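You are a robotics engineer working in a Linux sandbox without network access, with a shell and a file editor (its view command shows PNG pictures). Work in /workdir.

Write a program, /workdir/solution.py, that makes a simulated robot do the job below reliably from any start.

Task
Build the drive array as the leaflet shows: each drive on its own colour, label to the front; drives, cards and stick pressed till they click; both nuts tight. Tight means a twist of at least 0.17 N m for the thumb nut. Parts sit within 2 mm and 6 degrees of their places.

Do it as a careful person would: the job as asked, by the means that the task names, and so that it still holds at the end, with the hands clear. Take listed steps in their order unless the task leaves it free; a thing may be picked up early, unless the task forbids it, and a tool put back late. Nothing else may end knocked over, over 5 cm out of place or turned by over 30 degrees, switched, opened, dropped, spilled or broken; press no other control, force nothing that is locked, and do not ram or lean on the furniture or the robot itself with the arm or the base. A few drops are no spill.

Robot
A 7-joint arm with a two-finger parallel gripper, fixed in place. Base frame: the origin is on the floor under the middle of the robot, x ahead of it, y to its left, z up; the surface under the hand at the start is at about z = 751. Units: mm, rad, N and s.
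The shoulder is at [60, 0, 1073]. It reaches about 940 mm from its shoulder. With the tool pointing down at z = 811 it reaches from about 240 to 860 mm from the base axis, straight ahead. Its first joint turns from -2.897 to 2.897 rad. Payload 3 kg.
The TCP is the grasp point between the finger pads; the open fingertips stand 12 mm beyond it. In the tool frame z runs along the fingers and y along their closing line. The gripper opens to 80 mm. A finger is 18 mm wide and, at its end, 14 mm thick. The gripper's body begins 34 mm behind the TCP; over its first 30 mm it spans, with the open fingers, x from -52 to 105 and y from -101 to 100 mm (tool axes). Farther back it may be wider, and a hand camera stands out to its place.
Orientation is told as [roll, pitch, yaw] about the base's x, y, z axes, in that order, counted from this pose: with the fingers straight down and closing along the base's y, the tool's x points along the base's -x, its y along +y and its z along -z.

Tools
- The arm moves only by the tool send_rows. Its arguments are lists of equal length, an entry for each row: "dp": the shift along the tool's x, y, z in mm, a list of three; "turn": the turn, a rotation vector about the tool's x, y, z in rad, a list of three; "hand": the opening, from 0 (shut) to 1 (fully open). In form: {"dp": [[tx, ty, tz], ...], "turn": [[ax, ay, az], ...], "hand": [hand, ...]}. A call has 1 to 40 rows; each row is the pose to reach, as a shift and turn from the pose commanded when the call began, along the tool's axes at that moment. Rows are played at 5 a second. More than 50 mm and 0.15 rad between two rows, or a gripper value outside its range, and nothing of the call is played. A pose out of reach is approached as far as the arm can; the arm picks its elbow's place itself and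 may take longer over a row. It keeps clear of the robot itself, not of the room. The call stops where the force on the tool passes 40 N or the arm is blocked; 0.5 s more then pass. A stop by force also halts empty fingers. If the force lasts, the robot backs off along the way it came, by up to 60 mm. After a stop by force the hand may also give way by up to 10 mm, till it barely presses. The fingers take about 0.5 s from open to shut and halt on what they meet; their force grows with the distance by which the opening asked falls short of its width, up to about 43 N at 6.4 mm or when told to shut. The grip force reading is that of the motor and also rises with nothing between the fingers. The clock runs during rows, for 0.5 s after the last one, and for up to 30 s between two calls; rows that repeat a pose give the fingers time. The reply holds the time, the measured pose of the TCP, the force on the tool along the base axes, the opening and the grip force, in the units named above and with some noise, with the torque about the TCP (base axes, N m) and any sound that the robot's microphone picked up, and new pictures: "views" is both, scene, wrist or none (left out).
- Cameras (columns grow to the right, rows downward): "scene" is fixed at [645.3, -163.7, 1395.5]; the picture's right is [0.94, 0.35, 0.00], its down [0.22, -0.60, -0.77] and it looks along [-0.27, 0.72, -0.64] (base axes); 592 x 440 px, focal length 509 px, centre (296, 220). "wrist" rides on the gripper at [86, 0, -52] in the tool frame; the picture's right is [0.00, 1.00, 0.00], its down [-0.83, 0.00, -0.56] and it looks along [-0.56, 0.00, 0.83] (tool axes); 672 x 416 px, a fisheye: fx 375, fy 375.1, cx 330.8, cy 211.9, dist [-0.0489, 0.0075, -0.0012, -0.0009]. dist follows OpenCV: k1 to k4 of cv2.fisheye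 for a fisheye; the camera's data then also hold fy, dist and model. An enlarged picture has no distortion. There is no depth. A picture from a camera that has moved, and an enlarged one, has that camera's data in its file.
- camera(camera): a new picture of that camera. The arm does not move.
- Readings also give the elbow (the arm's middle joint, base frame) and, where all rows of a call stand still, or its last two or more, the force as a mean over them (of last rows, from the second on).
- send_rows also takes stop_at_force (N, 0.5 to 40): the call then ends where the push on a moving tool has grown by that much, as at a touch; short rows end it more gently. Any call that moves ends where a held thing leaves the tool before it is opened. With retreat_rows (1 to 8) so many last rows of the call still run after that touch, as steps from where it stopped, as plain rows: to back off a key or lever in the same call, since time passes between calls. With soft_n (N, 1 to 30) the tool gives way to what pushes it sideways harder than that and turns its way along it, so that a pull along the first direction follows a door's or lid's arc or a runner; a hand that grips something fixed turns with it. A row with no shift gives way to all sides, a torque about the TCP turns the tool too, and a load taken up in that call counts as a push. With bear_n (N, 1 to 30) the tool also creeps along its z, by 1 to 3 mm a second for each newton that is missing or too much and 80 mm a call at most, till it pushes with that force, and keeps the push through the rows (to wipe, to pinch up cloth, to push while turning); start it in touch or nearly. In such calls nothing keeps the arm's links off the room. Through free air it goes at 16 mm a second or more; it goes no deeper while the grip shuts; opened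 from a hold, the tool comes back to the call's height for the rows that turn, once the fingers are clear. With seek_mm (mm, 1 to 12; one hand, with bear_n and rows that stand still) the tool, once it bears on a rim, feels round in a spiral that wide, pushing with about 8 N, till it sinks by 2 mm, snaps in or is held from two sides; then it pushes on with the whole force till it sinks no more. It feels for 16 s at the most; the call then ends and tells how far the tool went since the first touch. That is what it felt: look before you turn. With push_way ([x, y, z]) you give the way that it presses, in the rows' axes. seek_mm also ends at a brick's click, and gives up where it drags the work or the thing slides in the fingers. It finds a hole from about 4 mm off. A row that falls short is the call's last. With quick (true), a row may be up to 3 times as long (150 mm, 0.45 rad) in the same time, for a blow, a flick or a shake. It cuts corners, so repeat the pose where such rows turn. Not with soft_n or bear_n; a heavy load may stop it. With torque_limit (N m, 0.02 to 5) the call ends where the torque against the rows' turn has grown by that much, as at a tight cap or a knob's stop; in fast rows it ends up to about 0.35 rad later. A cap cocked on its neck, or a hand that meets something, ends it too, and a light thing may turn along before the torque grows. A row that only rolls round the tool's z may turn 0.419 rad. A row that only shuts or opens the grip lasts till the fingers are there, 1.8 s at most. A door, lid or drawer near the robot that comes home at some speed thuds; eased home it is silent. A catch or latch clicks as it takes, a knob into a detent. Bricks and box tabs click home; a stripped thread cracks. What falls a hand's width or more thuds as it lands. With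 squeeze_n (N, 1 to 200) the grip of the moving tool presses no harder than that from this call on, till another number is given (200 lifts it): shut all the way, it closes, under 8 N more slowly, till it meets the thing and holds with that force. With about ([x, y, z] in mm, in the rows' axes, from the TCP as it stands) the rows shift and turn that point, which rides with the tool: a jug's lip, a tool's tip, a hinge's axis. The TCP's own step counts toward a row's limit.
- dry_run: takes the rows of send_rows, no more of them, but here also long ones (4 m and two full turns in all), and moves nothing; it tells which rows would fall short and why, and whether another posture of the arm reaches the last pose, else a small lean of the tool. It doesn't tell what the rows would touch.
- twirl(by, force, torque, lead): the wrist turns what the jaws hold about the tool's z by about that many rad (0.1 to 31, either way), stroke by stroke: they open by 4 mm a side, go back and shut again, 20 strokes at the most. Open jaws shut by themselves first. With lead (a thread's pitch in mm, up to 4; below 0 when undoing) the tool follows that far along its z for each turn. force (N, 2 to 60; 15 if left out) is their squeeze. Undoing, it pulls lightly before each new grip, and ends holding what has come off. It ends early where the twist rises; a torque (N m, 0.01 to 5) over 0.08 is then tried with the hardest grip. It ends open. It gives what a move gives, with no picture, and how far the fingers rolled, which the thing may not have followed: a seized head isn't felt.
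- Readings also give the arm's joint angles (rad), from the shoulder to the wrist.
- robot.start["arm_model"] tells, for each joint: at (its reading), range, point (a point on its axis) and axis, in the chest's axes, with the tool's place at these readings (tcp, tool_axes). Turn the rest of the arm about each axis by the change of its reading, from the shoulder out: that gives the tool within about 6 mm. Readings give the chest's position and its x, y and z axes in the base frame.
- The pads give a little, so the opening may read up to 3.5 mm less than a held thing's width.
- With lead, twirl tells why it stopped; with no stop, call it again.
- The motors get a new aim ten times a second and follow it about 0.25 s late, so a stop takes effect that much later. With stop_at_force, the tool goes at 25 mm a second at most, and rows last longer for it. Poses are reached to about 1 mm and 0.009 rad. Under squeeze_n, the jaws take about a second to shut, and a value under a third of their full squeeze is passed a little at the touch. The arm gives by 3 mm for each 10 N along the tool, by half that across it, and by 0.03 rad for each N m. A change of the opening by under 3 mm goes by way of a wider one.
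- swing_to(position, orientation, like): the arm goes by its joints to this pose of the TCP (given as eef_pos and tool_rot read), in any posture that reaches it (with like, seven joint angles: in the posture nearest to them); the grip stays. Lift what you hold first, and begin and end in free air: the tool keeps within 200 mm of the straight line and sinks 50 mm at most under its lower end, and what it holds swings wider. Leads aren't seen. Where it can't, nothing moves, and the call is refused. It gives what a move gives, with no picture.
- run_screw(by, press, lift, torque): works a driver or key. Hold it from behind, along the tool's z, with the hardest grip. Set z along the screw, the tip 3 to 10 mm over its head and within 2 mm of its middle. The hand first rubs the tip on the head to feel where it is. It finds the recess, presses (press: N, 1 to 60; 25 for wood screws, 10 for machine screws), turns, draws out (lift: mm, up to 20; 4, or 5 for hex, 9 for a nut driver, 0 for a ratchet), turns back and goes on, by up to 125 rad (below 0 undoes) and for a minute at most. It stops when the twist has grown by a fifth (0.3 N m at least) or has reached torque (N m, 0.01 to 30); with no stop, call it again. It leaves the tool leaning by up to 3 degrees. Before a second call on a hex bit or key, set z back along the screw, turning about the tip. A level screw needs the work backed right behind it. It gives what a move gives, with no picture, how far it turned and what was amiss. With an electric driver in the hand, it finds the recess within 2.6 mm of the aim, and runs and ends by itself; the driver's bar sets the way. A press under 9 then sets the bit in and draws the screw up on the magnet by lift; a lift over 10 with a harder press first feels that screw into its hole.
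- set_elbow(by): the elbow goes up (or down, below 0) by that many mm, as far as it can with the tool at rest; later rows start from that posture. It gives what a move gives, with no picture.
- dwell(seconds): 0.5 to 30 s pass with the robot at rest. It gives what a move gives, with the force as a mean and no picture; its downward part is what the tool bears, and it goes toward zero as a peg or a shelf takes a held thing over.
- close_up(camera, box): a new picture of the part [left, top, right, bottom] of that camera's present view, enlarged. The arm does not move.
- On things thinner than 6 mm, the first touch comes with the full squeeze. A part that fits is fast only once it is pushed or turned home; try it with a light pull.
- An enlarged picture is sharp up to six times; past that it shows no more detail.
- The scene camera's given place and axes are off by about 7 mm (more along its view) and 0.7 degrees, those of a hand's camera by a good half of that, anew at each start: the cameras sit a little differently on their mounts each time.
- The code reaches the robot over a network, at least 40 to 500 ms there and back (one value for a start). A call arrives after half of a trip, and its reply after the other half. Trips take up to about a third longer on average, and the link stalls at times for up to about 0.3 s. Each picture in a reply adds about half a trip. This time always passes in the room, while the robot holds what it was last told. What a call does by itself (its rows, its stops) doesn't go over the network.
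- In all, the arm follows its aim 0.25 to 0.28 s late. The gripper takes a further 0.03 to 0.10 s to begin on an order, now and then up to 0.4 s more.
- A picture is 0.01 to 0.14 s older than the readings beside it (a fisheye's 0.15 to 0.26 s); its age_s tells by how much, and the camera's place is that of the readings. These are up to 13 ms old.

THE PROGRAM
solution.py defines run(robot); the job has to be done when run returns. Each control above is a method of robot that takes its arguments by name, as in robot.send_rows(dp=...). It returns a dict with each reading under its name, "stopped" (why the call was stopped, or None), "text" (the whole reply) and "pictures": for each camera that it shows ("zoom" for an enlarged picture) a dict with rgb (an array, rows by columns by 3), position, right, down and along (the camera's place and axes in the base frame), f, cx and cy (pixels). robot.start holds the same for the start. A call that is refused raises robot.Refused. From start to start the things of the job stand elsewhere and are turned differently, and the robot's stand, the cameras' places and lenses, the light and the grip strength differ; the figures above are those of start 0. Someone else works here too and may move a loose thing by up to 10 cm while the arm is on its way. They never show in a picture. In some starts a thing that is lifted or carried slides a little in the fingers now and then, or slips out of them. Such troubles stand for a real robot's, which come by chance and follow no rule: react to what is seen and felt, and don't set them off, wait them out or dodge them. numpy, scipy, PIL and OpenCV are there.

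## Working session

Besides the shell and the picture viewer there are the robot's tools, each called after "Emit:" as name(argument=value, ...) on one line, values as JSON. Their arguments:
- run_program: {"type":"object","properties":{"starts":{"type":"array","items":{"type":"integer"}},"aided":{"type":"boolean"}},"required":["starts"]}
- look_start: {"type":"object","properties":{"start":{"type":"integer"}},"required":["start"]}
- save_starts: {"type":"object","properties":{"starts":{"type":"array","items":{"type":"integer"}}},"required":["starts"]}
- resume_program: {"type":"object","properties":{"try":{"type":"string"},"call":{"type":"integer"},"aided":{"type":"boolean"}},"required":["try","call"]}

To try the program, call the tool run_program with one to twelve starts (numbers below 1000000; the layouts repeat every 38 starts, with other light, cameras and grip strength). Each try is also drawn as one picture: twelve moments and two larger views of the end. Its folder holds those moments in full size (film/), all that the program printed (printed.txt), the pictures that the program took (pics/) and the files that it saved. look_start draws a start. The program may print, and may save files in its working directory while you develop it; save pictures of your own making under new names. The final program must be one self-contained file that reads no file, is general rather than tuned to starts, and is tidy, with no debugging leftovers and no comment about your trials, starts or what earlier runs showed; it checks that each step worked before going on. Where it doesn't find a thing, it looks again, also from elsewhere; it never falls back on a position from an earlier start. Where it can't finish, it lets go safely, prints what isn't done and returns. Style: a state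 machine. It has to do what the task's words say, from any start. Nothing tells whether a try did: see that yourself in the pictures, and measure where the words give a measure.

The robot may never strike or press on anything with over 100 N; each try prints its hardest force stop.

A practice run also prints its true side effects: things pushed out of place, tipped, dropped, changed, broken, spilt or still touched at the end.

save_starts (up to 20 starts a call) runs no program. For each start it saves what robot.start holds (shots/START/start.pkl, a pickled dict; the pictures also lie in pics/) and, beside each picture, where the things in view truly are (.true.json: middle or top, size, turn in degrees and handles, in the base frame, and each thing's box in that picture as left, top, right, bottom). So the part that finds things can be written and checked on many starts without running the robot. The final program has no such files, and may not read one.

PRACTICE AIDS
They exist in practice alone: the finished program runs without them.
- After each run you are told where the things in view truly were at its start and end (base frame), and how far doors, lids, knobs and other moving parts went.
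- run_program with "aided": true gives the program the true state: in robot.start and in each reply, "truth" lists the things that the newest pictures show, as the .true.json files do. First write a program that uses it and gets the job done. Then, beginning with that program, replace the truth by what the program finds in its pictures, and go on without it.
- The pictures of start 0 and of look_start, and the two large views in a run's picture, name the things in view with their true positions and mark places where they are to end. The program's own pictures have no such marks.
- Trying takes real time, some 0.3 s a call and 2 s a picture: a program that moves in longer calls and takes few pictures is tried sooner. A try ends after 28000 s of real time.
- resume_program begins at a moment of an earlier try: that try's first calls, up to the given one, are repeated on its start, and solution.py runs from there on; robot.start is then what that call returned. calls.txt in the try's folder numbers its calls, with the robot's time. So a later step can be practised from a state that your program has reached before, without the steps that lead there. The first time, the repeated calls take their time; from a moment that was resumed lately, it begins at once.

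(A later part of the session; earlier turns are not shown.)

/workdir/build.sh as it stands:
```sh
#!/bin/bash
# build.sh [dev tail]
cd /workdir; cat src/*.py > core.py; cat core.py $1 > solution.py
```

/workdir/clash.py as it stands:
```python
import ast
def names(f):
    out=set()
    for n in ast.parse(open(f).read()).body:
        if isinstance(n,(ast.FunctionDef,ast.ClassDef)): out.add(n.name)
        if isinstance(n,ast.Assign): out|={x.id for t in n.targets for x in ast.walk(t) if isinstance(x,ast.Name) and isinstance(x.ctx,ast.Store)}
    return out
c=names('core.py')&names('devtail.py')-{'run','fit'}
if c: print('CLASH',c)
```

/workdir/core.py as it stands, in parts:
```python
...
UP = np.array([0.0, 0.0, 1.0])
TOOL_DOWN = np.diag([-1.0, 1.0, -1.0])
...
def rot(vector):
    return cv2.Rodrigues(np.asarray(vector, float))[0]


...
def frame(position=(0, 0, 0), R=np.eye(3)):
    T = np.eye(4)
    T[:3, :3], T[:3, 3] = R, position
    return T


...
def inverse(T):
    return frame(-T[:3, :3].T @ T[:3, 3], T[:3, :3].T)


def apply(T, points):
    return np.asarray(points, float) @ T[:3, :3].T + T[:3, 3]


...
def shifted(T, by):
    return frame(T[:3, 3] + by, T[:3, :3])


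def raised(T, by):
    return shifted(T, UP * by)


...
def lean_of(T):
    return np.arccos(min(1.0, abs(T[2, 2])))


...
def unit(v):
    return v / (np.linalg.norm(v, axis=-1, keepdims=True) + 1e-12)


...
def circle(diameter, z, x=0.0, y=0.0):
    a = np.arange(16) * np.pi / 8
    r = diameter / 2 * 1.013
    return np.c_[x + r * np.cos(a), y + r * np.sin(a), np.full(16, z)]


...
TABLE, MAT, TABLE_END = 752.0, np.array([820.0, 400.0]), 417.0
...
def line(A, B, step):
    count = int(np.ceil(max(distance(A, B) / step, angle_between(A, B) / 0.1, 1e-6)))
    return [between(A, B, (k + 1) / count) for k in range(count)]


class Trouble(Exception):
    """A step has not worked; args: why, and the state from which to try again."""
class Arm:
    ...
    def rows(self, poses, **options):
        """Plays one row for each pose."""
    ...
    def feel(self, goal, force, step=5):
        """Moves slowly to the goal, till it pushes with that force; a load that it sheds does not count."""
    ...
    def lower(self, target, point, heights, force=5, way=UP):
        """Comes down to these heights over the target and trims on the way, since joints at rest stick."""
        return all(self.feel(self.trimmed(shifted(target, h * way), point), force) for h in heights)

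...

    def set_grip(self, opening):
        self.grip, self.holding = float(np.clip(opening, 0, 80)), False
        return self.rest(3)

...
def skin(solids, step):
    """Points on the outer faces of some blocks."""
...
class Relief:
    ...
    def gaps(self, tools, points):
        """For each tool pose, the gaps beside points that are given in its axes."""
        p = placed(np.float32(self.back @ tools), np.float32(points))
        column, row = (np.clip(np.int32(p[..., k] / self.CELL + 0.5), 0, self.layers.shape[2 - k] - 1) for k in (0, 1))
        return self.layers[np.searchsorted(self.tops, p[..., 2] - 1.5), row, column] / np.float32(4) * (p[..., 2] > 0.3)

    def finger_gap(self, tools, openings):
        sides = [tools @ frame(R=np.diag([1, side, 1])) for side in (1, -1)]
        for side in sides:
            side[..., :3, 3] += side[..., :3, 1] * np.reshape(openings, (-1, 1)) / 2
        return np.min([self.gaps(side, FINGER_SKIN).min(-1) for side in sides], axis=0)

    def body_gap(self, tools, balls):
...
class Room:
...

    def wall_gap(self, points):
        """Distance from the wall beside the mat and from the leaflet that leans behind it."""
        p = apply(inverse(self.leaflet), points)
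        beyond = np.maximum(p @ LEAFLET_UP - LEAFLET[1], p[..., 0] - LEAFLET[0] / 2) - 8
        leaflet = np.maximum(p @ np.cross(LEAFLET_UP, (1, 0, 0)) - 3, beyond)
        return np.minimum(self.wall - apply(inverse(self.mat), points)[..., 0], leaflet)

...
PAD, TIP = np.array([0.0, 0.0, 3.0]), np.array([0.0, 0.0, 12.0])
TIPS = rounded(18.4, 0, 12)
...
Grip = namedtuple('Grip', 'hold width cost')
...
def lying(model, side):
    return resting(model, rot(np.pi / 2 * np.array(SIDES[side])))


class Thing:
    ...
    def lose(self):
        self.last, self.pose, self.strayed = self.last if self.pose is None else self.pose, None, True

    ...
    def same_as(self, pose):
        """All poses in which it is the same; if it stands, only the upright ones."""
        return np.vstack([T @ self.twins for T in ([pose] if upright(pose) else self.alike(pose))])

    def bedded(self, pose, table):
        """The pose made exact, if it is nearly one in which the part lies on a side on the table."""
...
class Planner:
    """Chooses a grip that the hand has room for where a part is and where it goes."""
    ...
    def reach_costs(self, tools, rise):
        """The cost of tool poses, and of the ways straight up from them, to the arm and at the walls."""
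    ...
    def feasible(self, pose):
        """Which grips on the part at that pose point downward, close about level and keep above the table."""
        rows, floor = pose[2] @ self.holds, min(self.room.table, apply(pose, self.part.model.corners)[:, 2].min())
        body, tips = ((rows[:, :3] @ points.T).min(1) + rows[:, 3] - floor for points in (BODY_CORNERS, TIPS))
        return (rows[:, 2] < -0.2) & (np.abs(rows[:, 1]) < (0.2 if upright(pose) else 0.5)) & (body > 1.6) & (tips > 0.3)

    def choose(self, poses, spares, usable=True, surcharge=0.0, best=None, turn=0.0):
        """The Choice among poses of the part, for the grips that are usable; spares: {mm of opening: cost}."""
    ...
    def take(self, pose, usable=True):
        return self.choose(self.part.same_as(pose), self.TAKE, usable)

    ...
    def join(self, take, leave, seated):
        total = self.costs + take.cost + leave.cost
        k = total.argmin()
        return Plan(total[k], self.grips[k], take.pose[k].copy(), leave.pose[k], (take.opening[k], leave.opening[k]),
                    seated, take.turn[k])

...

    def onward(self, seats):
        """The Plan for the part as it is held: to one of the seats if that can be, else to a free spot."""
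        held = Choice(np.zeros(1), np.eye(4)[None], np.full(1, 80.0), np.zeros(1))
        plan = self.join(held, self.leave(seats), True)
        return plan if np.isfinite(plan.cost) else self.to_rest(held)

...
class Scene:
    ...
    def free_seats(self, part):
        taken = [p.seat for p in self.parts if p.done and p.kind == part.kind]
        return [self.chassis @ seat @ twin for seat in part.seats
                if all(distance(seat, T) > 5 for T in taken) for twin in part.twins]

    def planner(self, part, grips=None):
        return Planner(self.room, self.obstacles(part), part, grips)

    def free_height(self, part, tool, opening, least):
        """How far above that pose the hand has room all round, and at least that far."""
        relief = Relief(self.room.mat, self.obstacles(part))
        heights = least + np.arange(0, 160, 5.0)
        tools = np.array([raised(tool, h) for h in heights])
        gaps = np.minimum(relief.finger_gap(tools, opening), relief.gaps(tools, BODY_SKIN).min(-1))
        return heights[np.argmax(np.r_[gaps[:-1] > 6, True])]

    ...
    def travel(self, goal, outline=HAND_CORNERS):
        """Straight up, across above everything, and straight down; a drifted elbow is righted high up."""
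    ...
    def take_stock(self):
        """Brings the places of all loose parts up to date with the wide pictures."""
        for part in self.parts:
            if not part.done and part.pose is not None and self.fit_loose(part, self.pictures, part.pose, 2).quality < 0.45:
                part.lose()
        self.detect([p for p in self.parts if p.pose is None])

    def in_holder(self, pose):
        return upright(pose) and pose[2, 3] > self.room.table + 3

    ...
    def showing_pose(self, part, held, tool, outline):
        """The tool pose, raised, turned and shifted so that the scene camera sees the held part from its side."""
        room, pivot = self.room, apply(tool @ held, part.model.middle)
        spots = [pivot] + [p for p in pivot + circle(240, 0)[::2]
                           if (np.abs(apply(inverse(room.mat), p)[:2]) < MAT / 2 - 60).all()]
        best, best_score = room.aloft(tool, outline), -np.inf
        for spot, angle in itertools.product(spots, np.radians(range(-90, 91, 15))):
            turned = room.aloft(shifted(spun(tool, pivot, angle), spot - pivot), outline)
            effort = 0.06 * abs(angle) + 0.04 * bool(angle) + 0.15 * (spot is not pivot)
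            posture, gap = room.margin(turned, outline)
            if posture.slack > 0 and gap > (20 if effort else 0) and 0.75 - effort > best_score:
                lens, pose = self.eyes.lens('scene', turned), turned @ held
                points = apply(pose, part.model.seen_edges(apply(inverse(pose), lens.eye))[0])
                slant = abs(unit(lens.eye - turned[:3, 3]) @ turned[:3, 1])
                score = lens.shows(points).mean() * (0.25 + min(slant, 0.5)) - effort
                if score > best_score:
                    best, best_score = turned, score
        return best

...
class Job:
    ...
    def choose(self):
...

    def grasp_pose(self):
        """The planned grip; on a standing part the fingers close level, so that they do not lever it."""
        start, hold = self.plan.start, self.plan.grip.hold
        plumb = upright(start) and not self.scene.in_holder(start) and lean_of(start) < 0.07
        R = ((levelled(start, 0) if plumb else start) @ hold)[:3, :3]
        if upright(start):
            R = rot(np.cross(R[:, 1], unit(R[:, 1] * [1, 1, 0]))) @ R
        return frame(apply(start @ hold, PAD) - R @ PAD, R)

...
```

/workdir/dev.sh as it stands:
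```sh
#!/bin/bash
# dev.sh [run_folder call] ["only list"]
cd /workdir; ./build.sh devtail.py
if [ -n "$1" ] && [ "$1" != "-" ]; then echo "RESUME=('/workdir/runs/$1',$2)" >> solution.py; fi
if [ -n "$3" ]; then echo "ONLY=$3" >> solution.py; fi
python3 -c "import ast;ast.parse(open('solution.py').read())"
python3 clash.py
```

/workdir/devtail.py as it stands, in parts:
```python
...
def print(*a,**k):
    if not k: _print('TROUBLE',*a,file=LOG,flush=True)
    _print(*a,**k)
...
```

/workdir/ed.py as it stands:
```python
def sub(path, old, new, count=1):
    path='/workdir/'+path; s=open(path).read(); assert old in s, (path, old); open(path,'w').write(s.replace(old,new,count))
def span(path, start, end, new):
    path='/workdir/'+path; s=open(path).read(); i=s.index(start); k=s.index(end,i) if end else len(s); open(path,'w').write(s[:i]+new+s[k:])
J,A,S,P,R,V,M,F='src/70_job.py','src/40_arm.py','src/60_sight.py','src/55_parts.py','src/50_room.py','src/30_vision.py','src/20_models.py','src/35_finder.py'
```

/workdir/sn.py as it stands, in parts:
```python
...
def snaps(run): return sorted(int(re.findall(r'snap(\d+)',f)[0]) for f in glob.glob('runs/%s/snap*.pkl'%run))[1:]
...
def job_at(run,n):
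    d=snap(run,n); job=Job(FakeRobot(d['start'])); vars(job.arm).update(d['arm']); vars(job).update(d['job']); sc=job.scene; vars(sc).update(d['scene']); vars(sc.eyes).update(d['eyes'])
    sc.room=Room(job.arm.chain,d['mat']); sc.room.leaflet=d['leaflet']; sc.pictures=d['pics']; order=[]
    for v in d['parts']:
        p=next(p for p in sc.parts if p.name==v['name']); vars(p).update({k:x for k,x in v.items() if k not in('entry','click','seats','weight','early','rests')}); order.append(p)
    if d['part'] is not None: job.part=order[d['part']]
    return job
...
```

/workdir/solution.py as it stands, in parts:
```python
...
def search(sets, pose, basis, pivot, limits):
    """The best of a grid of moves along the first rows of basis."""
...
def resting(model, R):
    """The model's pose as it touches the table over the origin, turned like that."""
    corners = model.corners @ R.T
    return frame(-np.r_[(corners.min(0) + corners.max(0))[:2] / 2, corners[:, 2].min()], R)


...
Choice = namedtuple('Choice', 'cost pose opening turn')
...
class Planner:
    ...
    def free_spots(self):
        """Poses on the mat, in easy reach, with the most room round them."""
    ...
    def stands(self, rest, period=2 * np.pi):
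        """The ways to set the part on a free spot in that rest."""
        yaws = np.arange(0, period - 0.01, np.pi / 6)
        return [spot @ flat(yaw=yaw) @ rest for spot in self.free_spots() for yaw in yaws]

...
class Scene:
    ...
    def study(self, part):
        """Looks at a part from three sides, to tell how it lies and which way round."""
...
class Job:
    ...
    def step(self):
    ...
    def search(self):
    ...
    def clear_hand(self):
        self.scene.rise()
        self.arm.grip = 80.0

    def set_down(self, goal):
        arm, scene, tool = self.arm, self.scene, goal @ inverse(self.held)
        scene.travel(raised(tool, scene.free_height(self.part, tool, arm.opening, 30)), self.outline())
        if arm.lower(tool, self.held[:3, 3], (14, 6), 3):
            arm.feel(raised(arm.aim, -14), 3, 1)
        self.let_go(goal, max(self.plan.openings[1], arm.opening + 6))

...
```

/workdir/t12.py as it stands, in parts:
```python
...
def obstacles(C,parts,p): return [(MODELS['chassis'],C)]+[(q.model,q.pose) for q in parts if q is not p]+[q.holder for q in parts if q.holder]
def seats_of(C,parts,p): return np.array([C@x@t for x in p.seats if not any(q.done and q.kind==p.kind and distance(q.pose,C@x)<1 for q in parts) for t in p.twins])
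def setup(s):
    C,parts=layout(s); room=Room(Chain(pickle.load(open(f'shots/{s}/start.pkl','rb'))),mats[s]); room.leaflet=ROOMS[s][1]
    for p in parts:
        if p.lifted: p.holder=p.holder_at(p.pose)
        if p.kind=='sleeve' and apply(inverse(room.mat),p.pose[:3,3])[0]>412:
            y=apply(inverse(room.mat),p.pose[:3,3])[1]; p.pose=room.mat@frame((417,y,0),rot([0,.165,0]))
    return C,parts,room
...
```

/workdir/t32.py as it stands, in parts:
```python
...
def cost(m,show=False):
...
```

```bash
cd /workdir && cat t12.py | head -40; (timeout 500 python3 t28.py 1 memory,card 5 > tmp/a.txt 2>&1 &  timeout 500 python3 t28.py 2 drive 4 > tmp/b.txt 2>&1; wait); cat tmp/a.txt tmp/b.txt
```

```text
from t10 import *
import sys
ROOMS=pickle.load(open('tmp/rooms.pkl','rb')); mats={s:v[0] for s,v in ROOMS.items()}
KEY={'battery':'battery','memory':'memory','card':'controller','filter':'filter','stick':'stick','fan':'fan','comb':'comb','sleeve':'sleeve','plate':'plate','nut':'nut'}
def layout(s):
    T=truth_all(s); parts=leaflet_parts(); used=[]
    for p in parts:
        key=KEY.get(p.kind) or p.colours[1]+' array'
        c=[t for t in T if key in t['name'] and not any(t is u for u in used)]
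        if not c: continue
        t=c[0]; used.append(t)
        p.pose=flat(*t['centre'][:2],752+p.lifted,np.radians(t['yaw']))@{'comb':flat(2.3,0,0,np.pi),'card':flat(4)}.get(p.kind,np.eye(4))
    t=[t for t in T if 'chassis' in t['name']][0]
    return flat(*t['centre'][:2],752,np.radians(t['yaw'])),[p for p in parts if p.pose is not None]
def obstacles(C,parts,p): return [(MODELS['chassis'],C)]+[(q.model,q.pose) for q in parts if q is not p]+[q.holder for q in parts if q.holder]
def seats_of(C,parts,p): return np.array([C@x@t for x in p.seats if not any(q.done and q.kind==p.kind and distance(q.pose,C@x)<1 for q in parts) for t in p.twins])
def setup(s):
    C,parts=layout(s); room=Room(Chain(pickle.load(open(f'shots/{s}/start.pkl','rb'))),mats[s]); room.leaflet=ROOMS[s][1]
    for p in parts:
        if p.lifted: p.holder=p.holder_at(p.pose)
        if p.kind=='sleeve' and apply(inverse(room.mat),p.pose[:3,3])[0]>412:
            y=apply(inverse(room.mat),p.pose[:3,3])[1]; p.pose=room.mat@frame((417,y,0),rot([0,.165,0]))
    return C,parts,room
def tell(p,r,pose=None):
    h=r.grip.hold; e=r.end[2,3]-752-p.seats[0][2,3] if r.seated else 0; a=np.degrees(angle_between(pose,r.start)) if pose is not None and p.turns==1 else 0
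    return '%s %.1f w%d l%d o%d z%d'%(p.kind[:4],r.cost,r.grip.width,round(np.degrees(lean_of(h))),np.linalg.norm(apply(h,PAD)[:2]),p.model.height-apply(h,PAD)[2])+(' E%d'%round(e) if e>1 else '')+(' T%d'%round(a) if a>1 else '')
def do(C,parts,room,p):
    pl=Planner(room,obstacles(C,parts,p),p); seats=seats_of(C,parts,p)
    r=pl.plan(p.pose,seats); txt=''; cost=r.cost; pose=p.pose
    if np.isfinite(r.cost) and not r.seated:
        txt='VIA '+tell(p,r,pose)+' > '; pose=r.end; r=pl.plan(r.end,seats)
    if not np.isfinite(r.cost):
        txt=p.kind.upper()+(' NONE-pick' if np.isinf(pl.take(p.pose).cost.min()) else '')+(' NONE-place' if np.isinf(pl.leave(seats).cost.min()) else '')+' r=%d'%np.linalg.norm(p.pose[:2,3]-[60,0]); p.pose=seats[0]
    else: txt+=tell(p,r,pose); p.pose=min(seats,key=lambda T:distance(T,r.end)+angle_between(T,r.end))
    p.done=True
    return cost,txt
if __name__=='__main__':
  for s in map(int,sys.argv[1:]):
    C,parts,room=setup(s); out=[]; t0=time.time()
    for step in sorted({p.step for p in parts}):
memory 9644 16.3s
   17 r575 x>x 10.1(g2.2) w68 7/7 7s | x>x 9.5(g1.6) w68 0/0 5s | x>x 9.5(g1.6) w68 0/0 6s | x>x 9.5(g1.6) w68 0/0 5s | x>x 9.5(g1.6) w68 0/0 6s
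   19 r560 x>x 9.8(g1.6) w68 0/0 6s | x>x 9.9(g2.2) w30 -7/-7 7s | x>x 9.9(g2.2) w30 -7/-7 7s | x>x 9.9(g2.2) w30 -7/-7 4s | x>x 9.9(g2.2) w30 -7/-7 4s
   21 r438 x>x 10.3(g2.2) w68 7/7 3s | x>x 10.4(g2.2) w68 7/7 6s | x>x 10.4(g2.2) w68 7/7 6s | x>x 10.4(g2.2) w68 7/7 6s | x>x 10.4(g2.2) w68 7/7 6s
   13 r341 x>x 11.4(g2.2) w68 7/7 4s | x>x 10.9(g2.2) w68 7/7 4s | x>x 10.9(g2.2) w68 7/7 4s | x>x 10.9(g2.2) w68 7/7 5s | x>x 10.9(g2.2) w68 7/7 4s
   1 r616 x>x 9.6(g1.6) w68 0/0 5s | x>x 9.9(g2.2) w68 7/7 8s | x>x 9.9(g2.2) w68 7/7 7s | x>x 9.9(g2.2) w68 7/7 8s | x>x 9.9(g2.2) w68 7/7 7s
card 9706 45.5s
   14 r451 x>x 10.4(g1.0) w26 14/14 4s | x>x 10.0(g1.0) w32 14/14 4s | x>x 10.0(g1.0) w32 14/14 4s | x>x 10.0(g1.0) w32 14/14 5s | x>x 10.0(g1.0) w32 14/14 4s
   3 r527 x>x 10.0(g0.9) w26 7/7 2s | x>x 10.0(g1.0) w26 14/14 5s | x>x 10.0(g1.0) w26 14/14 5s | x>x 10.0(g1.0) w26 14/14 5s | x>x 10.0(g1.0) w26 14/14 5s
   9 r437 x>x 10.0(g1.0) w26 14/14 3s | x>x 10.1(g1.0) w32 14/14 4s | x>x 10.3(g1.3) w32 29/29 3s | x>x 10.3(g1.3) w32 29/29 3s | x>x 10.3(g1.3) w32 29/29 4s
   37 r356 x>x 10.0(g1.0) w32 14/14 3s | x>x 10.1(g1.0) w32 14/14 3s | x>x 10.1(g1.0) w32 14/14 4s | x>x 10.1(g1.0) w32 14/14 4s | x>x 10.1(g1.0) w32 14/14 4s
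   26 r466 x>x 10.5(g1.0) w26 14/14 3s | x>x 10.1(g1.0) w26 14/14 3s | x>x 10.1(g1.0) w26 14/14 3s | x>x 10.1(g1.0) w26 14/14 2s | x>x 10.1(g1.0) w26 14/14 3s
   6 r431 NONE takeinf
   26 r631 NONE takeinf
   11 r727 NONE take0.5
   3 r478 NONE take0.4
   26 r610 NONE take0.0
drive 9104 23.9s
   31 r744 y>U 1.7(g0.9) w69 -15/75 2s
   9 r669 y>U 3.9(g1.3) w69 14/-63 5s
   33 r836 NONE takeinf
   23 r584 y>U 2.0(g1.8) w69 14/-75 2s
   18 r710 Y>U 1.4(g0.9) w69 -14/75 2s
   26 r807 Y>U 1.9(g1.0) w69 -14/75 2s
   16 r639 Y>Y 6.4(g1.5) w69 15/15 6s | Y>U 0.9(g0.9) w69 -14/75 2s
   23 r699 Y>Y 6.1(g1.1) w69 22/22 7s | Y>U 1.0(g0.9) w69 -14/75 3s
```

```bash
cd /workdir && cat > t56.py <<'E'
from t12 import *
np.set_printoptions(precision=1,suppress=True,linewidth=200)
kind=sys.argv[1]
for s in map(int,sys.argv[2:]):
    C,parts,room=setup(s); p=[p for p in parts if p.kind==kind][0]
    for q in parts:
        if q.step<p.step: q.pose=seats_of(C,parts,q)[0]; q.done=True
    p.pose=room.mat@lying(p.model,'x'); pl=Planner(room,obstacles(C,parts,p),p)
    fe=np.any([pl.feasible(T) for T in p.same_as(p.pose)],axis=0); ang=np.degrees(np.arccos(-pl.holds[:,2,2])).round()
    print(s,'flat-feasible',fe.sum(),np.unique(ang[fe]))
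    for T in seats_of(C,parts,p):
        T=raised(T,p.early); k=np.flatnonzero(fe&pl.feasible(T)&(ang<62))
        if not len(k): print('none'); continue
        tools=T@pl.holds[k]; cost,balls=pl.reach_costs(tools,pl.room.table+pl.room.ABOVE_ALL-T[2,3]); bg=pl.relief.body_gap(tools,balls); fg=pl.relief.finger_gap(tools,np.minimum(pl.widths[k]+3.5,80))
        for i in np.argsort(-np.minimum(bg,fg)-np.isfinite(cost)*.1)[:5]: print('  ',ang[k[i]],'w%d'%pl.widths[k[i]],apply(pl.holds[k[i]],PAD).round(1),'g%.1f cost %.1f bg %.1f fg %.1f'%(pl.costs[k[i]],cost[i],bg[i],fg[i]),'tool z in chassis',(inverse(C)@tools[i])[:3,2])
E
(python3 t56.py memory 17 19 > tmp/a.txt 2>&1 & python3 t56.py card 14 3 > tmp/b.txt 2>&1; wait); cat tmp/a.txt tmp/b.txt
```

```text
17 flat-feasible 672 [ 45.  52.  60.  68.  75.  82.  83.  90.  97.  98. 105. 112. 113. 120. 128. 135.]
none
none
19 flat-feasible 672 [ 45.  52.  60.  68.  75.  82.  83.  90.  97.  98. 105. 112. 113. 120. 128. 135.]
none
none
14 flat-feasible 240 [ 38.  45.  52.  60.  68.  75.  83.  90.  98. 105. 112. 120. 128. 135. 142.]
   60.0 w32 [-14.8   0.   34.7] g1.3 cost 0.2 bg 0.0 fg 0.0 tool z in chassis [ 0.9 -0.  -0.5]
   60.0 w32 [-14.8   0.   40. ] g1.3 cost 0.2 bg 0.0 fg 0.0 tool z in chassis [ 0.9 -0.  -0.5]
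   60.0 w32 [-14.8   0.   22. ] g1.4 cost 0.2 bg 0.0 fg 0.0 tool z in chassis [ 0.9 -0.  -0.5]
   60.0 w32 [-14.8   0.   24. ] g1.3 cost 0.2 bg 0.0 fg 0.0 tool z in chassis [ 0.9 -0.  -0.5]
   60.0 w32 [-14.8   0.   29.3] g1.3 cost 0.2 bg 0.0 fg 0.0 tool z in chassis [ 0.9 -0.  -0.5]
3 flat-feasible 240 [ 38.  45.  52.  60.  68.  75.  83.  90.  98. 105. 112. 120. 128. 135. 142.]
   60.0 w32 [-14.8   0.   34.7] g1.3 cost 0.2 bg 0.0 fg 0.0 tool z in chassis [ 0.9  0.  -0.5]
   60.0 w32 [-14.8   0.   40. ] g1.3 cost 0.2 bg 0.0 fg 0.0 tool z in chassis [ 0.9  0.  -0.5]
   60.0 w32 [-14.8   0.   22. ] g1.4 cost 0.2 bg 0.0 fg 0.0 tool z in chassis [ 0.9  0.  -0.5]
   60.0 w32 [-14.8   0.   24. ] g1.3 cost 0.2 bg 0.0 fg 0.0 tool z in chassis [ 0.9  0.  -0.5]
   60.0 w32 [-14.8   0.   29.3] g1.3 cost 0.2 bg 0.0 fg 0.0 tool z in chassis [ 0.9  0.  -0.5]
```

```bash
cd /workdir && python3 - <<'E'
from ed import *
sub(P,'''    def onward(self, seats):''','''    def tips_on(self, pose):
        """The ways to set the shut fingers' tips on the part at that pose, over its middle."""
        surface, middle = apply(pose, skin(self.part.model.solids, 4)), apply(pose, self.part.model.middle)
        top = np.r_[middle[:2], surface[np.linalg.norm((surface - middle)[:, :2], axis=1) < 8, 2].max()]
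        for yaw, lean in itertools.product(np.arange(24) * np.pi / 12, (0, 0.25, -0.25, 0.5, -0.5)):
            R = rot(UP * yaw) @ rot([0, lean, 0]) @ TOOL_DOWN
            yield Grip(inverse(pose) @ frame(top - R @ (TIP - [9 * np.sign(R[2, 0]) * bool(lean), 0, 0]), R), 0.0, 3 * abs(lean))

    def drag(self, pose):
        """The Plan to draw a hemmed-in part, under the fingers' tips, to where a grip has room."""
        part, room, surface = self.part, self.room, skin(self.part.model.solids, 4)
        tips = Planner(room, self.obstacles, part, list(self.tips_on(pose)))
        first = tips.choose([pose], {0: 0})
        best, sunk = tips.join(first, first._replace(cost=np.inf), False), room.table - apply(pose, surface)[:, 2].min()
        for way in unit(circle(1, 0)):
            costs, blocked = first.cost, (self.relief.gaps(raised(pose, 3), surface) < 0.5).sum()
            rolls = 0 if part.turns or lean_of(pose) < 0.5 else np.linalg.norm(np.cross(way, pose[:3, 2]))
            for length in range(10, 131, 10):
                end = shifted(pose, length * way)
                costs, before = np.maximum(costs, tips.choose([end], {0: 0}).cost), blocked
                blocked, toll = (self.relief.gaps(raised(end, 3), surface) < 0.5).sum(), length / 40 + 6 * rolls
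                beyond = np.abs(apply(inverse(room.mat) @ end, surface)[:, :2]) - MAT / 2
                if blocked > before or toll + costs.min() > best.cost or (beyond.max() > -10 and length > 60):
                    break
                if beyond.max() < -10 and self.relief.gaps(raised(end, sunk + 1), surface).min() > 6:
                    toll += (self.costs + self.take(part.bedded(raised(end, sunk), room.table)).cost).min()
                    plan = tips.join(first, first._replace(cost=costs - np.minimum(first.cost, 99) + toll), False)
                    best = plan._replace(end=end) if plan.cost < best.cost else best
        return best

    def onward(self, seats):''')
sub(J,'''            part.lose()
            raise Trouble('the hand has no room for it', 'search')''','''            raise Trouble('the hand has no room for it', 'drag')''')
sub(J,'''    def grasp_pose(self):''','''    def drag(self):
        """Bears lightly on a hemmed-in part with the shut fingers, and draws it into the open."""
        part, scene, arm = self.part, self.scene, self.arm
        plan = scene.planner(part).drag(part.pose)
        if np.isfinite(plan.cost) and not scene.in_holder(part.pose):
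            tool = plan.start @ plan.grip.hold
            arm.set_grip(0)
            scene.travel(raised(tool, scene.free_height(part, tool, 0, 25)))
            arm.lower(tool, TIP, (14, 6), 3)
            if not arm.feel(raised(arm.aim, -14), 2, 1):
                arm.wipe((plan.end - plan.start)[:3, 3], 3)
                part.pose = plan.end
        part.lose()
        return 'search'

    def grasp_pose(self):''')
sub(A,'''    def set_grip(self, opening):''','''    def wipe(self, by, force):
        """Moves by that shift, bearing down with that force."""
        down = (self.aim[:3, :3].T @ -UP).tolist()
        self.rows(line(self.aim, shifted(self.aim, by), 4), bear_n=force, soft_n=3 * force, push_way=down)
        self.aim = self.read

    def set_grip(self, opening):''')
E
./build.sh; cat > t57.py <<'E'
from t52 import *
import time
ims=[]
for a in sys.argv[1:]:
    run,n=a.split(':'); job=job_at(run,int(n)); sc=job.scene; part=job.part
    if part.pose is None: part.pose=part.last
    pose=part.pose=part.bedded(part.pose,sc.room.table); t0=time.time(); r=sc.planner(part).drag(pose)
    print(a,part.kind,'%.1f'%r.cost,(inverse(sc.room.mat)@r.end-inverse(sc.room.mat)@r.start)[:2,3].round(0),'lean %.0f'%np.degrees(lean_of(r.start@r.grip.hold)),'%.0fs'%(time.time()-t0))
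E
python3 t57.py 040_start75:461 040_start75:958 040_start76:783 040_start76:1399 040_start83:414 040_start85:132 040_start85:401; python3 -c "
from sn import *
print(snaps('040_start69')[:3])"
```

```text
040_start75:461 comb 3.3 [  1. -90.] lean 0 12s
040_start75:958 sleeve 3.9 [-14.  14.] lean 0 21s
040_start76:783 sleeve 3.1 [10. -0.] lean 14 9s
040_start76:1399 nut inf [0. 0.] lean 5 4s
040_start83:414 filter inf [0. 0.] lean 0 8s
040_start85:132 memory inf [0. 0.] lean 78 16s
040_start85:401 battery inf [0. 0.] lean 82 6s
[54, 61, 74]
```

```bash
cd /workdir && grep -n "def drag\|def wipe\|def bedded\|def step_aside\|def tips_on" src/*.py && python3 -c "import core" && python3 clash.py; sed -n '/def drag(self, pose)/,/def onward/p' src/55_parts.py
```

```text
src/40_arm.py:156:    def wipe(self, by, force):
src/55_parts.py:174:    def bedded(self, pose, table):
src/55_parts.py:398:    def tips_on(self, pose):
src/55_parts.py:406:    def drag(self, pose):
src/60_sight.py:104:    def step_aside(self, outline=HAND_CORNERS):
src/70_job.py:139:    def drag(self):
    def drag(self, pose):
        """The Plan to draw a hemmed-in part, under the fingers' tips, to where a grip has room."""
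        part, room, surface = self.part, self.room, skin(self.part.model.solids, 4)
        tips = Planner(room, self.obstacles, part, list(self.tips_on(pose)))
        first = tips.choose([pose], {0: 0})
        best, sunk = tips.join(first, first._replace(cost=np.inf), False), room.table - apply(pose, surface)[:, 2].min()
        for way in unit(circle(1, 0)):
            costs, blocked = first.cost, (self.relief.gaps(raised(pose, 3), surface) < 0.5).sum()
            rolls = 0 if part.turns or lean_of(pose) < 0.5 else np.linalg.norm(np.cross(way, pose[:3, 2]))
            for length in range(10, 131, 10):
                end = shifted(pose, length * way)
                costs, before = np.maximum(costs, tips.choose([end], {0: 0}).cost), blocked
                blocked, toll = (self.relief.gaps(raised(end, 3), surface) < 0.5).sum(), length / 40 + 6 * rolls
                beyond = np.abs(apply(inverse(room.mat) @ end, surface)[:, :2]) - MAT / 2
                if blocked > before or toll + costs.min() > best.cost or (beyond.max() > -10 and length > 60):
                    break
                if beyond.max() < -10 and self.relief.gaps(raised(end, sunk + 1), surface).min() > 6:
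                    toll += (self.costs + self.take(part.bedded(raised(end, sunk), room.table)).cost).min()
                    plan = tips.join(first, first._replace(cost=costs - np.minimum(first.cost, 99) + toll), False)
                    best = plan._replace(end=end) if plan.cost < best.cost else best
        return best

    def onward(self, seats):
```

```bash
cd /workdir && cat > t58.py <<'E'
from t52 import *
for a in sys.argv[1:]:
    run,n=a.split(':'); job=job_at(run,int(n)); sc=job.scene; part=job.part
    if part.pose is None: part.pose=part.last
    pose=part.pose=part.bedded(part.pose,sc.room.table); pl=sc.planner(part); tips=Planner(pl.room,pl.obstacles,part,list(pl.tips_on(pose)))
    first=tips.choose([pose],{0:0}); print(a,part.kind,'first',np.isfinite(first.cost).sum(),first.cost.min())
    surface=skin(part.model.solids,4)
    for way in unit(circle(1,0))[::2]:
        c=first.cost; o=[]
        for L in range(0,91,10):
            end=shifted(pose,L*way); c=np.maximum(c,tips.choose([end],{0:0}).cost); o.append('%d/%d'%((pl.relief.gaps(raised(end,3),surface)<.5).sum(),np.isfinite(c).sum()))
        print('  ',(sc.room.mat[:3,:3].T@way)[:2].round(1),' '.join(o))
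E
python3 t58.py 040_start76:1399 040_start85:132 040_start85:401
```

```text
040_start76:1399 nut first 0 inf
   [-0.7 -0.7] 8/0 10/0 48/0 67/0 68/0 73/0 112/0 166/0 194/0 206/0
   [-0. -1.] 8/0 13/0 22/0 42/0 107/0 175/0 198/0 202/0 202/0 202/0
   [ 0.7 -0.7] 8/0 1/0 4/0 0/0 0/0 0/0 0/0 0/0 0/0 0/0
   [ 1. -0.] 8/0 4/0 0/0 0/0 0/0 0/0 0/0 0/0 0/0 0/0
   [0.7 0.7] 8/0 23/0 30/0 18/0 0/0 0/0 0/0 0/0 0/0 0/0
   [0. 1.] 8/0 37/0 48/0 12/0 0/0 0/0 0/0 0/0 0/0 0/0
   [-0.7  0.7] 8/0 28/0 44/0 44/0 10/0 0/0 0/0 0/0 0/0 0/0
   [-1.  0.] 8/0 12/0 10/0 22/0 26/0 18/0 48/0 90/0 107/0 90/0
040_start85:132 memory first 2 1.1151116447473265e-16
   [-0.7 -0.7] 0/2 44/0 97/0 100/0 31/0 1/0 0/0 0/0 0/0 0/0
   [ 0. -1.] 0/2 22/1 48/0 67/0 98/0 98/0 95/0 102/0 89/0 72/0
   [ 0.7 -0.7] 0/2 28/2 90/0 102/0 68/0 84/0 82/0 73/0 65/0 40/0
   [1. 0.] 0/2 48/1 77/0 79/0 103/0 117/0 85/0 76/0 107/0 103/0
   [0.7 0.7] 0/2 27/2 56/0 48/0 55/0 54/0 50/0 32/0 22/0 2/0
   [-0.  1.] 0/2 0/2 0/1 0/1 4/1 2/1 0/1 0/1 0/1 0/1
   [-0.7  0.7] 0/2 28/0 44/0 58/0 44/0 3/0 0/0 0/0 0/0 0/0
   [-1. -0.] 0/2 46/0 87/0 15/0 0/0 0/0 0/0 0/0 40/0 61/0
040_start85:401 battery first 17 3.148713218643498e-17
   [-0.7 -0.7] 4/17 27/15 67/11 80/2 76/0 66/0 40/0 29/0 24/0 18/0
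   [ 0. -1.] 4/17 4/17 6/16 3/16 2/16 0/15 0/14 0/14 0/14 0/14
   [ 0.7 -0.7] 4/17 0/14 19/13 54/12 96/9 138/4 138/0 127/0 108/0 76/0
   [1. 0.] 4/17 8/14 47/11 107/7 172/1 212/0 233/0 242/0 225/0 219/0
   [0.7 0.7] 4/17 3/14 26/13 65/11 110/6 153/2 192/0 199/0 191/0 175/0
   [-0.  1.] 4/17 4/12 4/12 2/10 2/9 2/7 2/6 2/5 1/4 1/4
   [-0.7  0.7] 4/17 25/12 90/2 133/0 145/0 162/0 170/0 160/0 136/0 111/0
   [-1. -0.] 4/17 40/10 113/0 145/0 146/0 137/0 163/0 137/0 135/0 133/0
```

```bash
cd /workdir && python3 - <<'E'
from ed import *
span(P,'    def tips_on(self, pose):','    def onward(self, seats):','''    def tips_on(self, pose):
        """The ways to set the shut fingers' tips on the part at that pose, near its middle."""
        surface, middle = apply(pose, skin(self.part.model.solids, 4)), apply(pose, self.part.model.middle)
        top = np.r_[middle[:2], surface[np.linalg.norm((surface - middle)[:, :2], axis=1) < 8, 2].max()]
        for yaw, lean, off in itertools.product(np.arange(24) * np.pi / 12, (0, 0.25, -0.25, 0.5, -0.5), (0, 7)):
            R = rot(UP * yaw) @ rot([0, lean, 0]) @ TOOL_DOWN
            touch = TIP + [np.sign(lean) * (off - 9) * np.sign(R[2, 0] * lean) if lean else -off, 0, 0]
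            yield Grip(inverse(pose) @ frame(top - R @ touch, R), 0.0, 3 * abs(lean) + off / 7)

    def drag(self, pose):
        """The Plan to draw a hemmed-in part, under the fingers' tips, to where a grip has room to spare."""
        part, room, surface = self.part, self.room, skin(self.part.model.solids, 4)
        tips = Planner(room, self.obstacles, part, list(self.tips_on(pose)))
        first, sunk = tips.choose([pose], {0: 0}), room.table - apply(pose, surface)[:, 2].min()
        best = tips.join(first, first._replace(cost=np.inf), False)

        def blocked(T):
            return (self.relief.gaps(raised(T, 3), surface) < 0.5).mean()

        for way in unit(circle(1, 0)):
            costs, takes = first.cost, [np.inf]
            rolls = 0 if part.turns or lean_of(pose) < 0.5 else np.linalg.norm(np.cross(way, pose[:3, 2]))
            for length in range(15, 151, 15):
                end, toll = shifted(pose, length * way), length / 40 + 6 * rolls
                costs = np.maximum(costs, tips.choose([end], {0: 0}).cost)
                if blocked(end) > blocked(pose) + 0.03 or toll + costs.min() >= best.cost:
                    break
                down = part.bedded(raised(end, sunk), room.table)
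                free = room.on_mat(apply(down, part.model.middle), 20) and not blocked(down)
                takes.append((self.costs + self.take(down).cost).min() if free else np.inf)
                plan = tips.join(first._replace(cost=costs), first._replace(cost=toll + max(takes[-2:])), False)
                best = plan._replace(end=down) if plan.cost < best.cost else best
        return best

''')
sub(P,"touch = TIP + [np.sign(lean) * (off - 9) * np.sign(R[2, 0] * lean) if lean else -off, 0, 0]","touch = TIP + [(9 * bool(lean) + off) * (1 if lean < 0 else -1), 0, 0]")
sub(R,'''    def wall_gap(self, points):''','''    def on_mat(self, point, margin):
        return (np.abs(apply(inverse(self.mat), point)[:2]) < MAT / 2 - margin).all()

    def wall_gap(self, points):''')
sub(S,'''[p for p in pivot + circle(240, 0)[::2]
                           if (np.abs(apply(inverse(room.mat), p)[:2]) < MAT / 2 - 60).all()]''','''[p for p in pivot + circle(240, 0)[::2] if room.on_mat(p, 60)]''')
sub(J,"arm.wipe((plan.end - plan.start)[:3, 3], 3)","arm.wipe((plan.end - plan.start)[:3, 3] * [1, 1, 0], 3)")
E
./build.sh; python3 - <<'E'
from core import *
for lean in (0.25,-0.25):
    R=rot([0,lean,0])@TOOL_DOWN; print(lean,R[2,0],R[:,2], 'lowest tip x', TIPS[(TIPS@R[2]).argmin()])
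E
```

```text
0.25 0.24740395925452294 [-0.24740396  0.         -0.96891242] lowest tip x [-9.2  0.  12. ]
-0.25 -0.24740395925452294 [ 0.24740396  0.         -0.96891242] lowest tip x [ 9.2  0.  12. ]
```

```bash
cd /workdir && python3 - <<'E'
from ed import *
sub(P,"touch = TIP + [(9 * bool(lean) + off) * (1 if lean < 0 else -1), 0, 0]","touch = TIP + [np.sign(lean) * (off - 9) if lean else off, 0, 0]")
E
./build.sh; python3 t57.py 040_start75:461 040_start75:958 040_start76:1399 040_start85:132 040_start85:401
cat > tmp/hook_drag.py <<'E'
def HOOK(job):
    sc,arm=job.scene,job.arm
    def truth(p,tag):
        r=job.arm.robot.r.camera(camera='wrist'); r2=job.arm.robot.r.camera(camera='scene')
        for q in (r,r2):
            th=q['truth']; th=th.get('things',th) if isinstance(th,dict) else th
            for t in th:
                if p.kind in t['name'] and np.linalg.norm(np.array(t['centre'])-p.pose[:3,3])<120: print(tag,t['name'],t['centre'],t['yaw'],t.get('tilt')); return
    def tug(p,way,force):
        pl=sc.planner(p); tips=Planner(pl.room,pl.obstacles,p,list(pl.tips_on(p.pose))); c=tips.choose([p.pose],{0:0}).cost+tips.costs+tips.choose([shifted(p.pose,way)],{0:0}).cost
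        tool=p.pose@tips.holds[c.argmin()]; job.clear_hand(); arm.set_grip(0); sc.travel(raised(tool,25)); truth(p,'before'); arm.lower(tool,TIP,(14,6),3)
        hit=not arm.feel(raised(arm.aim,-14),2,1); a=arm.read; arm.wipe(way,force); print(p.kind,'hit',hit,'dz %.1f'%(a-tool)[2,3],'way',way.round(0),'went',(arm.read-a)[:3,3].round(1),arm.force,arm.stopped); job.clear_hand(); truth(p,'after')
        p.pose=shifted(p.pose,way)
    def lay(kind,k):
        p=job.part=next(p for p in sc.parts if p.kind==kind); job.state='locate'
        while job.state!='carry': job.step()
        pl=sc.planner(p,[job.plan.grip._replace(hold=inverse(job.held))]) ; held=Choice(np.zeros(1),np.eye(4)[None],np.full(1,80.0),np.zeros(1))
        left=resting(p.model,rot([0,0,0])); spot=pl.free_spots()[0]; best=None
        # tip it 35 degrees about the closing line and let it fall
        ax=inverse(job.held)[:3,1]
        for sg in (1,-1):
            c=pl.choose(pl.stands(resting(p.model,rot(ax*sg*0.6))),pl.TAKE)
            if best is None or c.cost[0]<best.cost[0]: best=c
        job.plan=job.plan._replace(openings=(80,80)); job.set_down(raised(best.pose[0],0)); p.pose=best.pose[0]; job.clear_hand(); p.strayed=True
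        try: sc.study(p)
        except Trouble: job.search(); sc.study(p)
        p.pose=p.bedded(p.pose,sc.room.table); print('lies',p.pose[2,:3]); return p
    p=job.part=next(p for p in sc.parts if p.kind=='nut'); d=unit((sc.room.mat-p.pose)[:3,3]*[1,1,0]); tug(p,-d*25,3)
    p=lay('sleeve',0); tug(p,p.pose[:3,2]*40,3)
    p=lay('battery',0); tug(p,p.pose[:3,2]*40,3)
    return True
E
./dev.sh 040_start69 54; cat tmp/hook_drag.py >> solution.py
```

```text
040_start75:461 comb 4.3 [   1. -105.] lean 0 14s
040_start75:958 sleeve 4.6 [-21.  21.] lean 0 18s
040_start76:1399 nut inf [0. 0.] lean 5 2s
040_start85:132 memory inf [0. 0.] lean 78 19s
040_start85:401 battery 2.9 [  0. -60.] lean 0 13s
```

Emit:
resume_program(try="040_start69", call=54, aided=true)

```text
start 69: the program ran to its end; ended at 361 s after 109 calls; force stops 0; side effects: none; picture: runs/041_start69/film.png
truly, at the start (base frame, mm): array chassis middle [461.0, 396.0, 826.0], turned 125.0 degrees; guide comb middle [113.0, 598.0, 782.0], turned -96.0 degrees; long sleeve middle [237.0, 683.0, 780.0], turned 92.0 degrees; guide comb middle [192.0, 727.0, 782.0], turned -38.0 degrees; long sleeve middle [291.0, 279.0, 780.0], turned 54.0 degrees; top plate middle [188.0, 465.0, 762.0], turned -120.0 degrees; black fan middle [438.0, 179.0, 782.0], turned 151.0 degrees; white dust filter middle [716.0, 257.0, 788.0], turned -48.0 degrees; purple cache battery middle [605.0, 97.0, 773.0], turned 63.0 degrees; red array drive middle [341.0, 584.0, 813.0], turned -57.0 degrees; yellow array drive middle [291.0, 551.0, 813.0], turned -57.0 degrees; green array drive middle [366.0, 601.0, 813.0], turned -57.0 degrees; blue array drive middle [316.0, 568.0, 813.0], turned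 -57.0 degrees; thumb nut middle [509.0, 166.0, 762.0], turned 131.0 degrees; thumb nut middle [308.0, 351.0, 762.0], turned -143.0 degrees; red controller card middle [636.0, 308.0, 790.0], turned -48.0 degrees
truly, at the end (base frame, mm): array chassis middle [461.0, 396.0, 826.0], turned 125.0 degrees; guide comb middle [113.0, 598.0, 782.0], turned -96.0 degrees; long sleeve middle [237.0, 683.0, 780.0], turned 92.0 degrees; guide comb middle [192.0, 727.0, 782.0], turned -38.0 degrees; long sleeve middle [488.0, 57.0, 759.0], turned 26.0 degrees; top plate middle [188.0, 465.0, 762.0], turned -120.0 degrees; black fan middle [438.0, 179.0, 782.0], turned 151.0 degrees; white dust filter middle [716.0, 257.0, 788.0], turned -48.0 degrees; purple cache battery middle [581.0, 165.0, 773.0], turned 60.0 degrees; red array drive middle [341.0, 584.0, 813.0], turned -57.0 degrees; yellow array drive middle [291.0, 551.0, 813.0], turned -57.0 degrees; green array drive middle [366.0, 601.0, 813.0], turned -57.0 degrees; blue array drive middle [316.0, 568.0, 813.0], turned -57.0 degrees; thumb nut middle [520.0, 145.0, 764.0], turned -160.0 degrees; thumb nut middle [308.0, 351.0, 762.0], turned -143.0 degrees; red controller card middle [636.0, 308.0, 790.0], turned -48.0 degrees
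before thumb nut [509.0, 166.0, 762.0] 131.0 0
nut hit True dz 1.0 way [ 12. -22.  -0.] went [ 12.  -22.6   4.1] [-2.9 -1.9  8.2] None
after thumb nut [520.0, 145.0, 764.0] -160.0 90
lies [-0. -1.  0.]
before long sleeve [492.0, 46.0, 759.0] 26.0 90
sleeve hit True dz -0.6 way [-17.  36.   0.] went [-17.3  37.2   0.3] [ 0.  -0.5  2.3] None
after long sleeve [488.0, 57.0, 759.0] 26.0 90
lies [-0.  0.  1.]
before purple cache battery [581.0, 165.0, 773.0] 60.0 0
battery hit True dz -0.1 way [ 0.  0. 40.] went [-0.2 -0.2 26. ] [-1.1  0.   0.1] None
after purple cache battery [581.0, 165.0, 773.0] 60.0 0
```

```bash
cd /workdir; cat > t48.py <<'E'
from sn import *
import sys,time
for a in sys.argv[1:]:
    run,n=a.split(':'); job=job_at(run,int(n)); sc=job.scene; part=job.part
    if part.pose is None: part.pose=part.last
    part.pose=part.bedded(part.pose,sc.room.table)
    t0=time.time(); r=sc.planner(part).plan(part.pose,sc.free_seats(part))
    print(a,part.name,'cost %.1f'%r.cost,'turn %.0f'%np.degrees(r.turn),np.round(r.openings),r.seated,'w%.0f'%r.grip.width,r.end[2,:3].round(1),'%.0fs'%(time.time()-t0))
E
python3 t48.py 040_start75:461 040_start75:958 040_start76:783 040_start76:1399 040_start83:414 040_start85:132 040_start85:401 040_start85:1274; grep -c "" runs/041_start69/log.txt; grep -n "plan\|study\|TROUBLE" runs/041_start69/log.txt | cut -c1-170
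```

```text
040_start75:461 first comb cost inf turn 0 [0. 0.] True w20 [0. 0. 1.] 9s
040_start75:958 second sleeve cost 9.6 turn -40 [75. 29.] False w15 [0.  0.2 1. ] 7s
040_start76:783 second sleeve cost 2.3 turn 0 [29. 23.] True w15 [ 0. -0.  1.] 8s
040_start76:1399 second thumb nut cost inf turn 0 [ 0. 32.] True w24 [ 0. -0.  1.] 2s
040_start83:414 dust filter cost 1.5 turn 0 [74. 74.] False w60 [0. 0. 1.] 8s
040_start85:132 memory card cost inf turn 0 [0. 0.] True w1 [0. 0. 1.] 17s
040_start85:401 purple battery cost inf turn 0 [0. 0.] True w18 [0. 0. 1.] 6s
040_start85:1274 blue drive cost 6.7 turn 0 [80. 80.] False w69 [0. 1. 0.] 28s
46
4:TROUBLE before thumb nut [509.0, 166.0, 762.0] 131.0 0
7:TROUBLE nut hit True dz 1.0 way [ 12. -22.  -0.] went [ 12.  -22.6   4.1] [-2.9 -1.9  8.2] None
9:TROUBLE after thumb nut [520.0, 145.0, 764.0] -160.0 90
21:    fit 4 study sleeve q0.91 [70, 47, 68] d [-25.5  -0.3   4. ] r[  18.5   75.4 -145.2] -> mid [492.2  45.2 759. ] z[ 0.33 -0.94  0.  ] s0.61
22:TROUBLE lies [-0. -1.  0.]
23:TROUBLE before long sleeve [492.0, 46.0, 759.0] 26.0 90
26:TROUBLE sleeve hit True dz -0.6 way [-17.  36.   0.] went [-17.3  37.2   0.3] [ 0.  -0.5  2.3] None
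27:TROUBLE after long sleeve [488.0, 57.0, 759.0] 26.0 90
41:    fit 9 study battery q0.91 [72, 70, 70] d [ 0.7 21.  25.7] r[  -0.3 -171.9   53. ] -> mid [581.  164.5 773.2] z[-0.  0.  1.] s0.06
42:TROUBLE lies [-0.  0.  1.]
43:TROUBLE before purple cache battery [581.0, 165.0, 773.0] 60.0 0
45:TROUBLE battery hit True dz -0.1 way [ 0.  0. 40.] went [-0.2 -0.2 26. ] [-1.1  0.   0.1] None
46:TROUBLE after purple cache battery [581.0, 165.0, 773.0] 60.0 0
```

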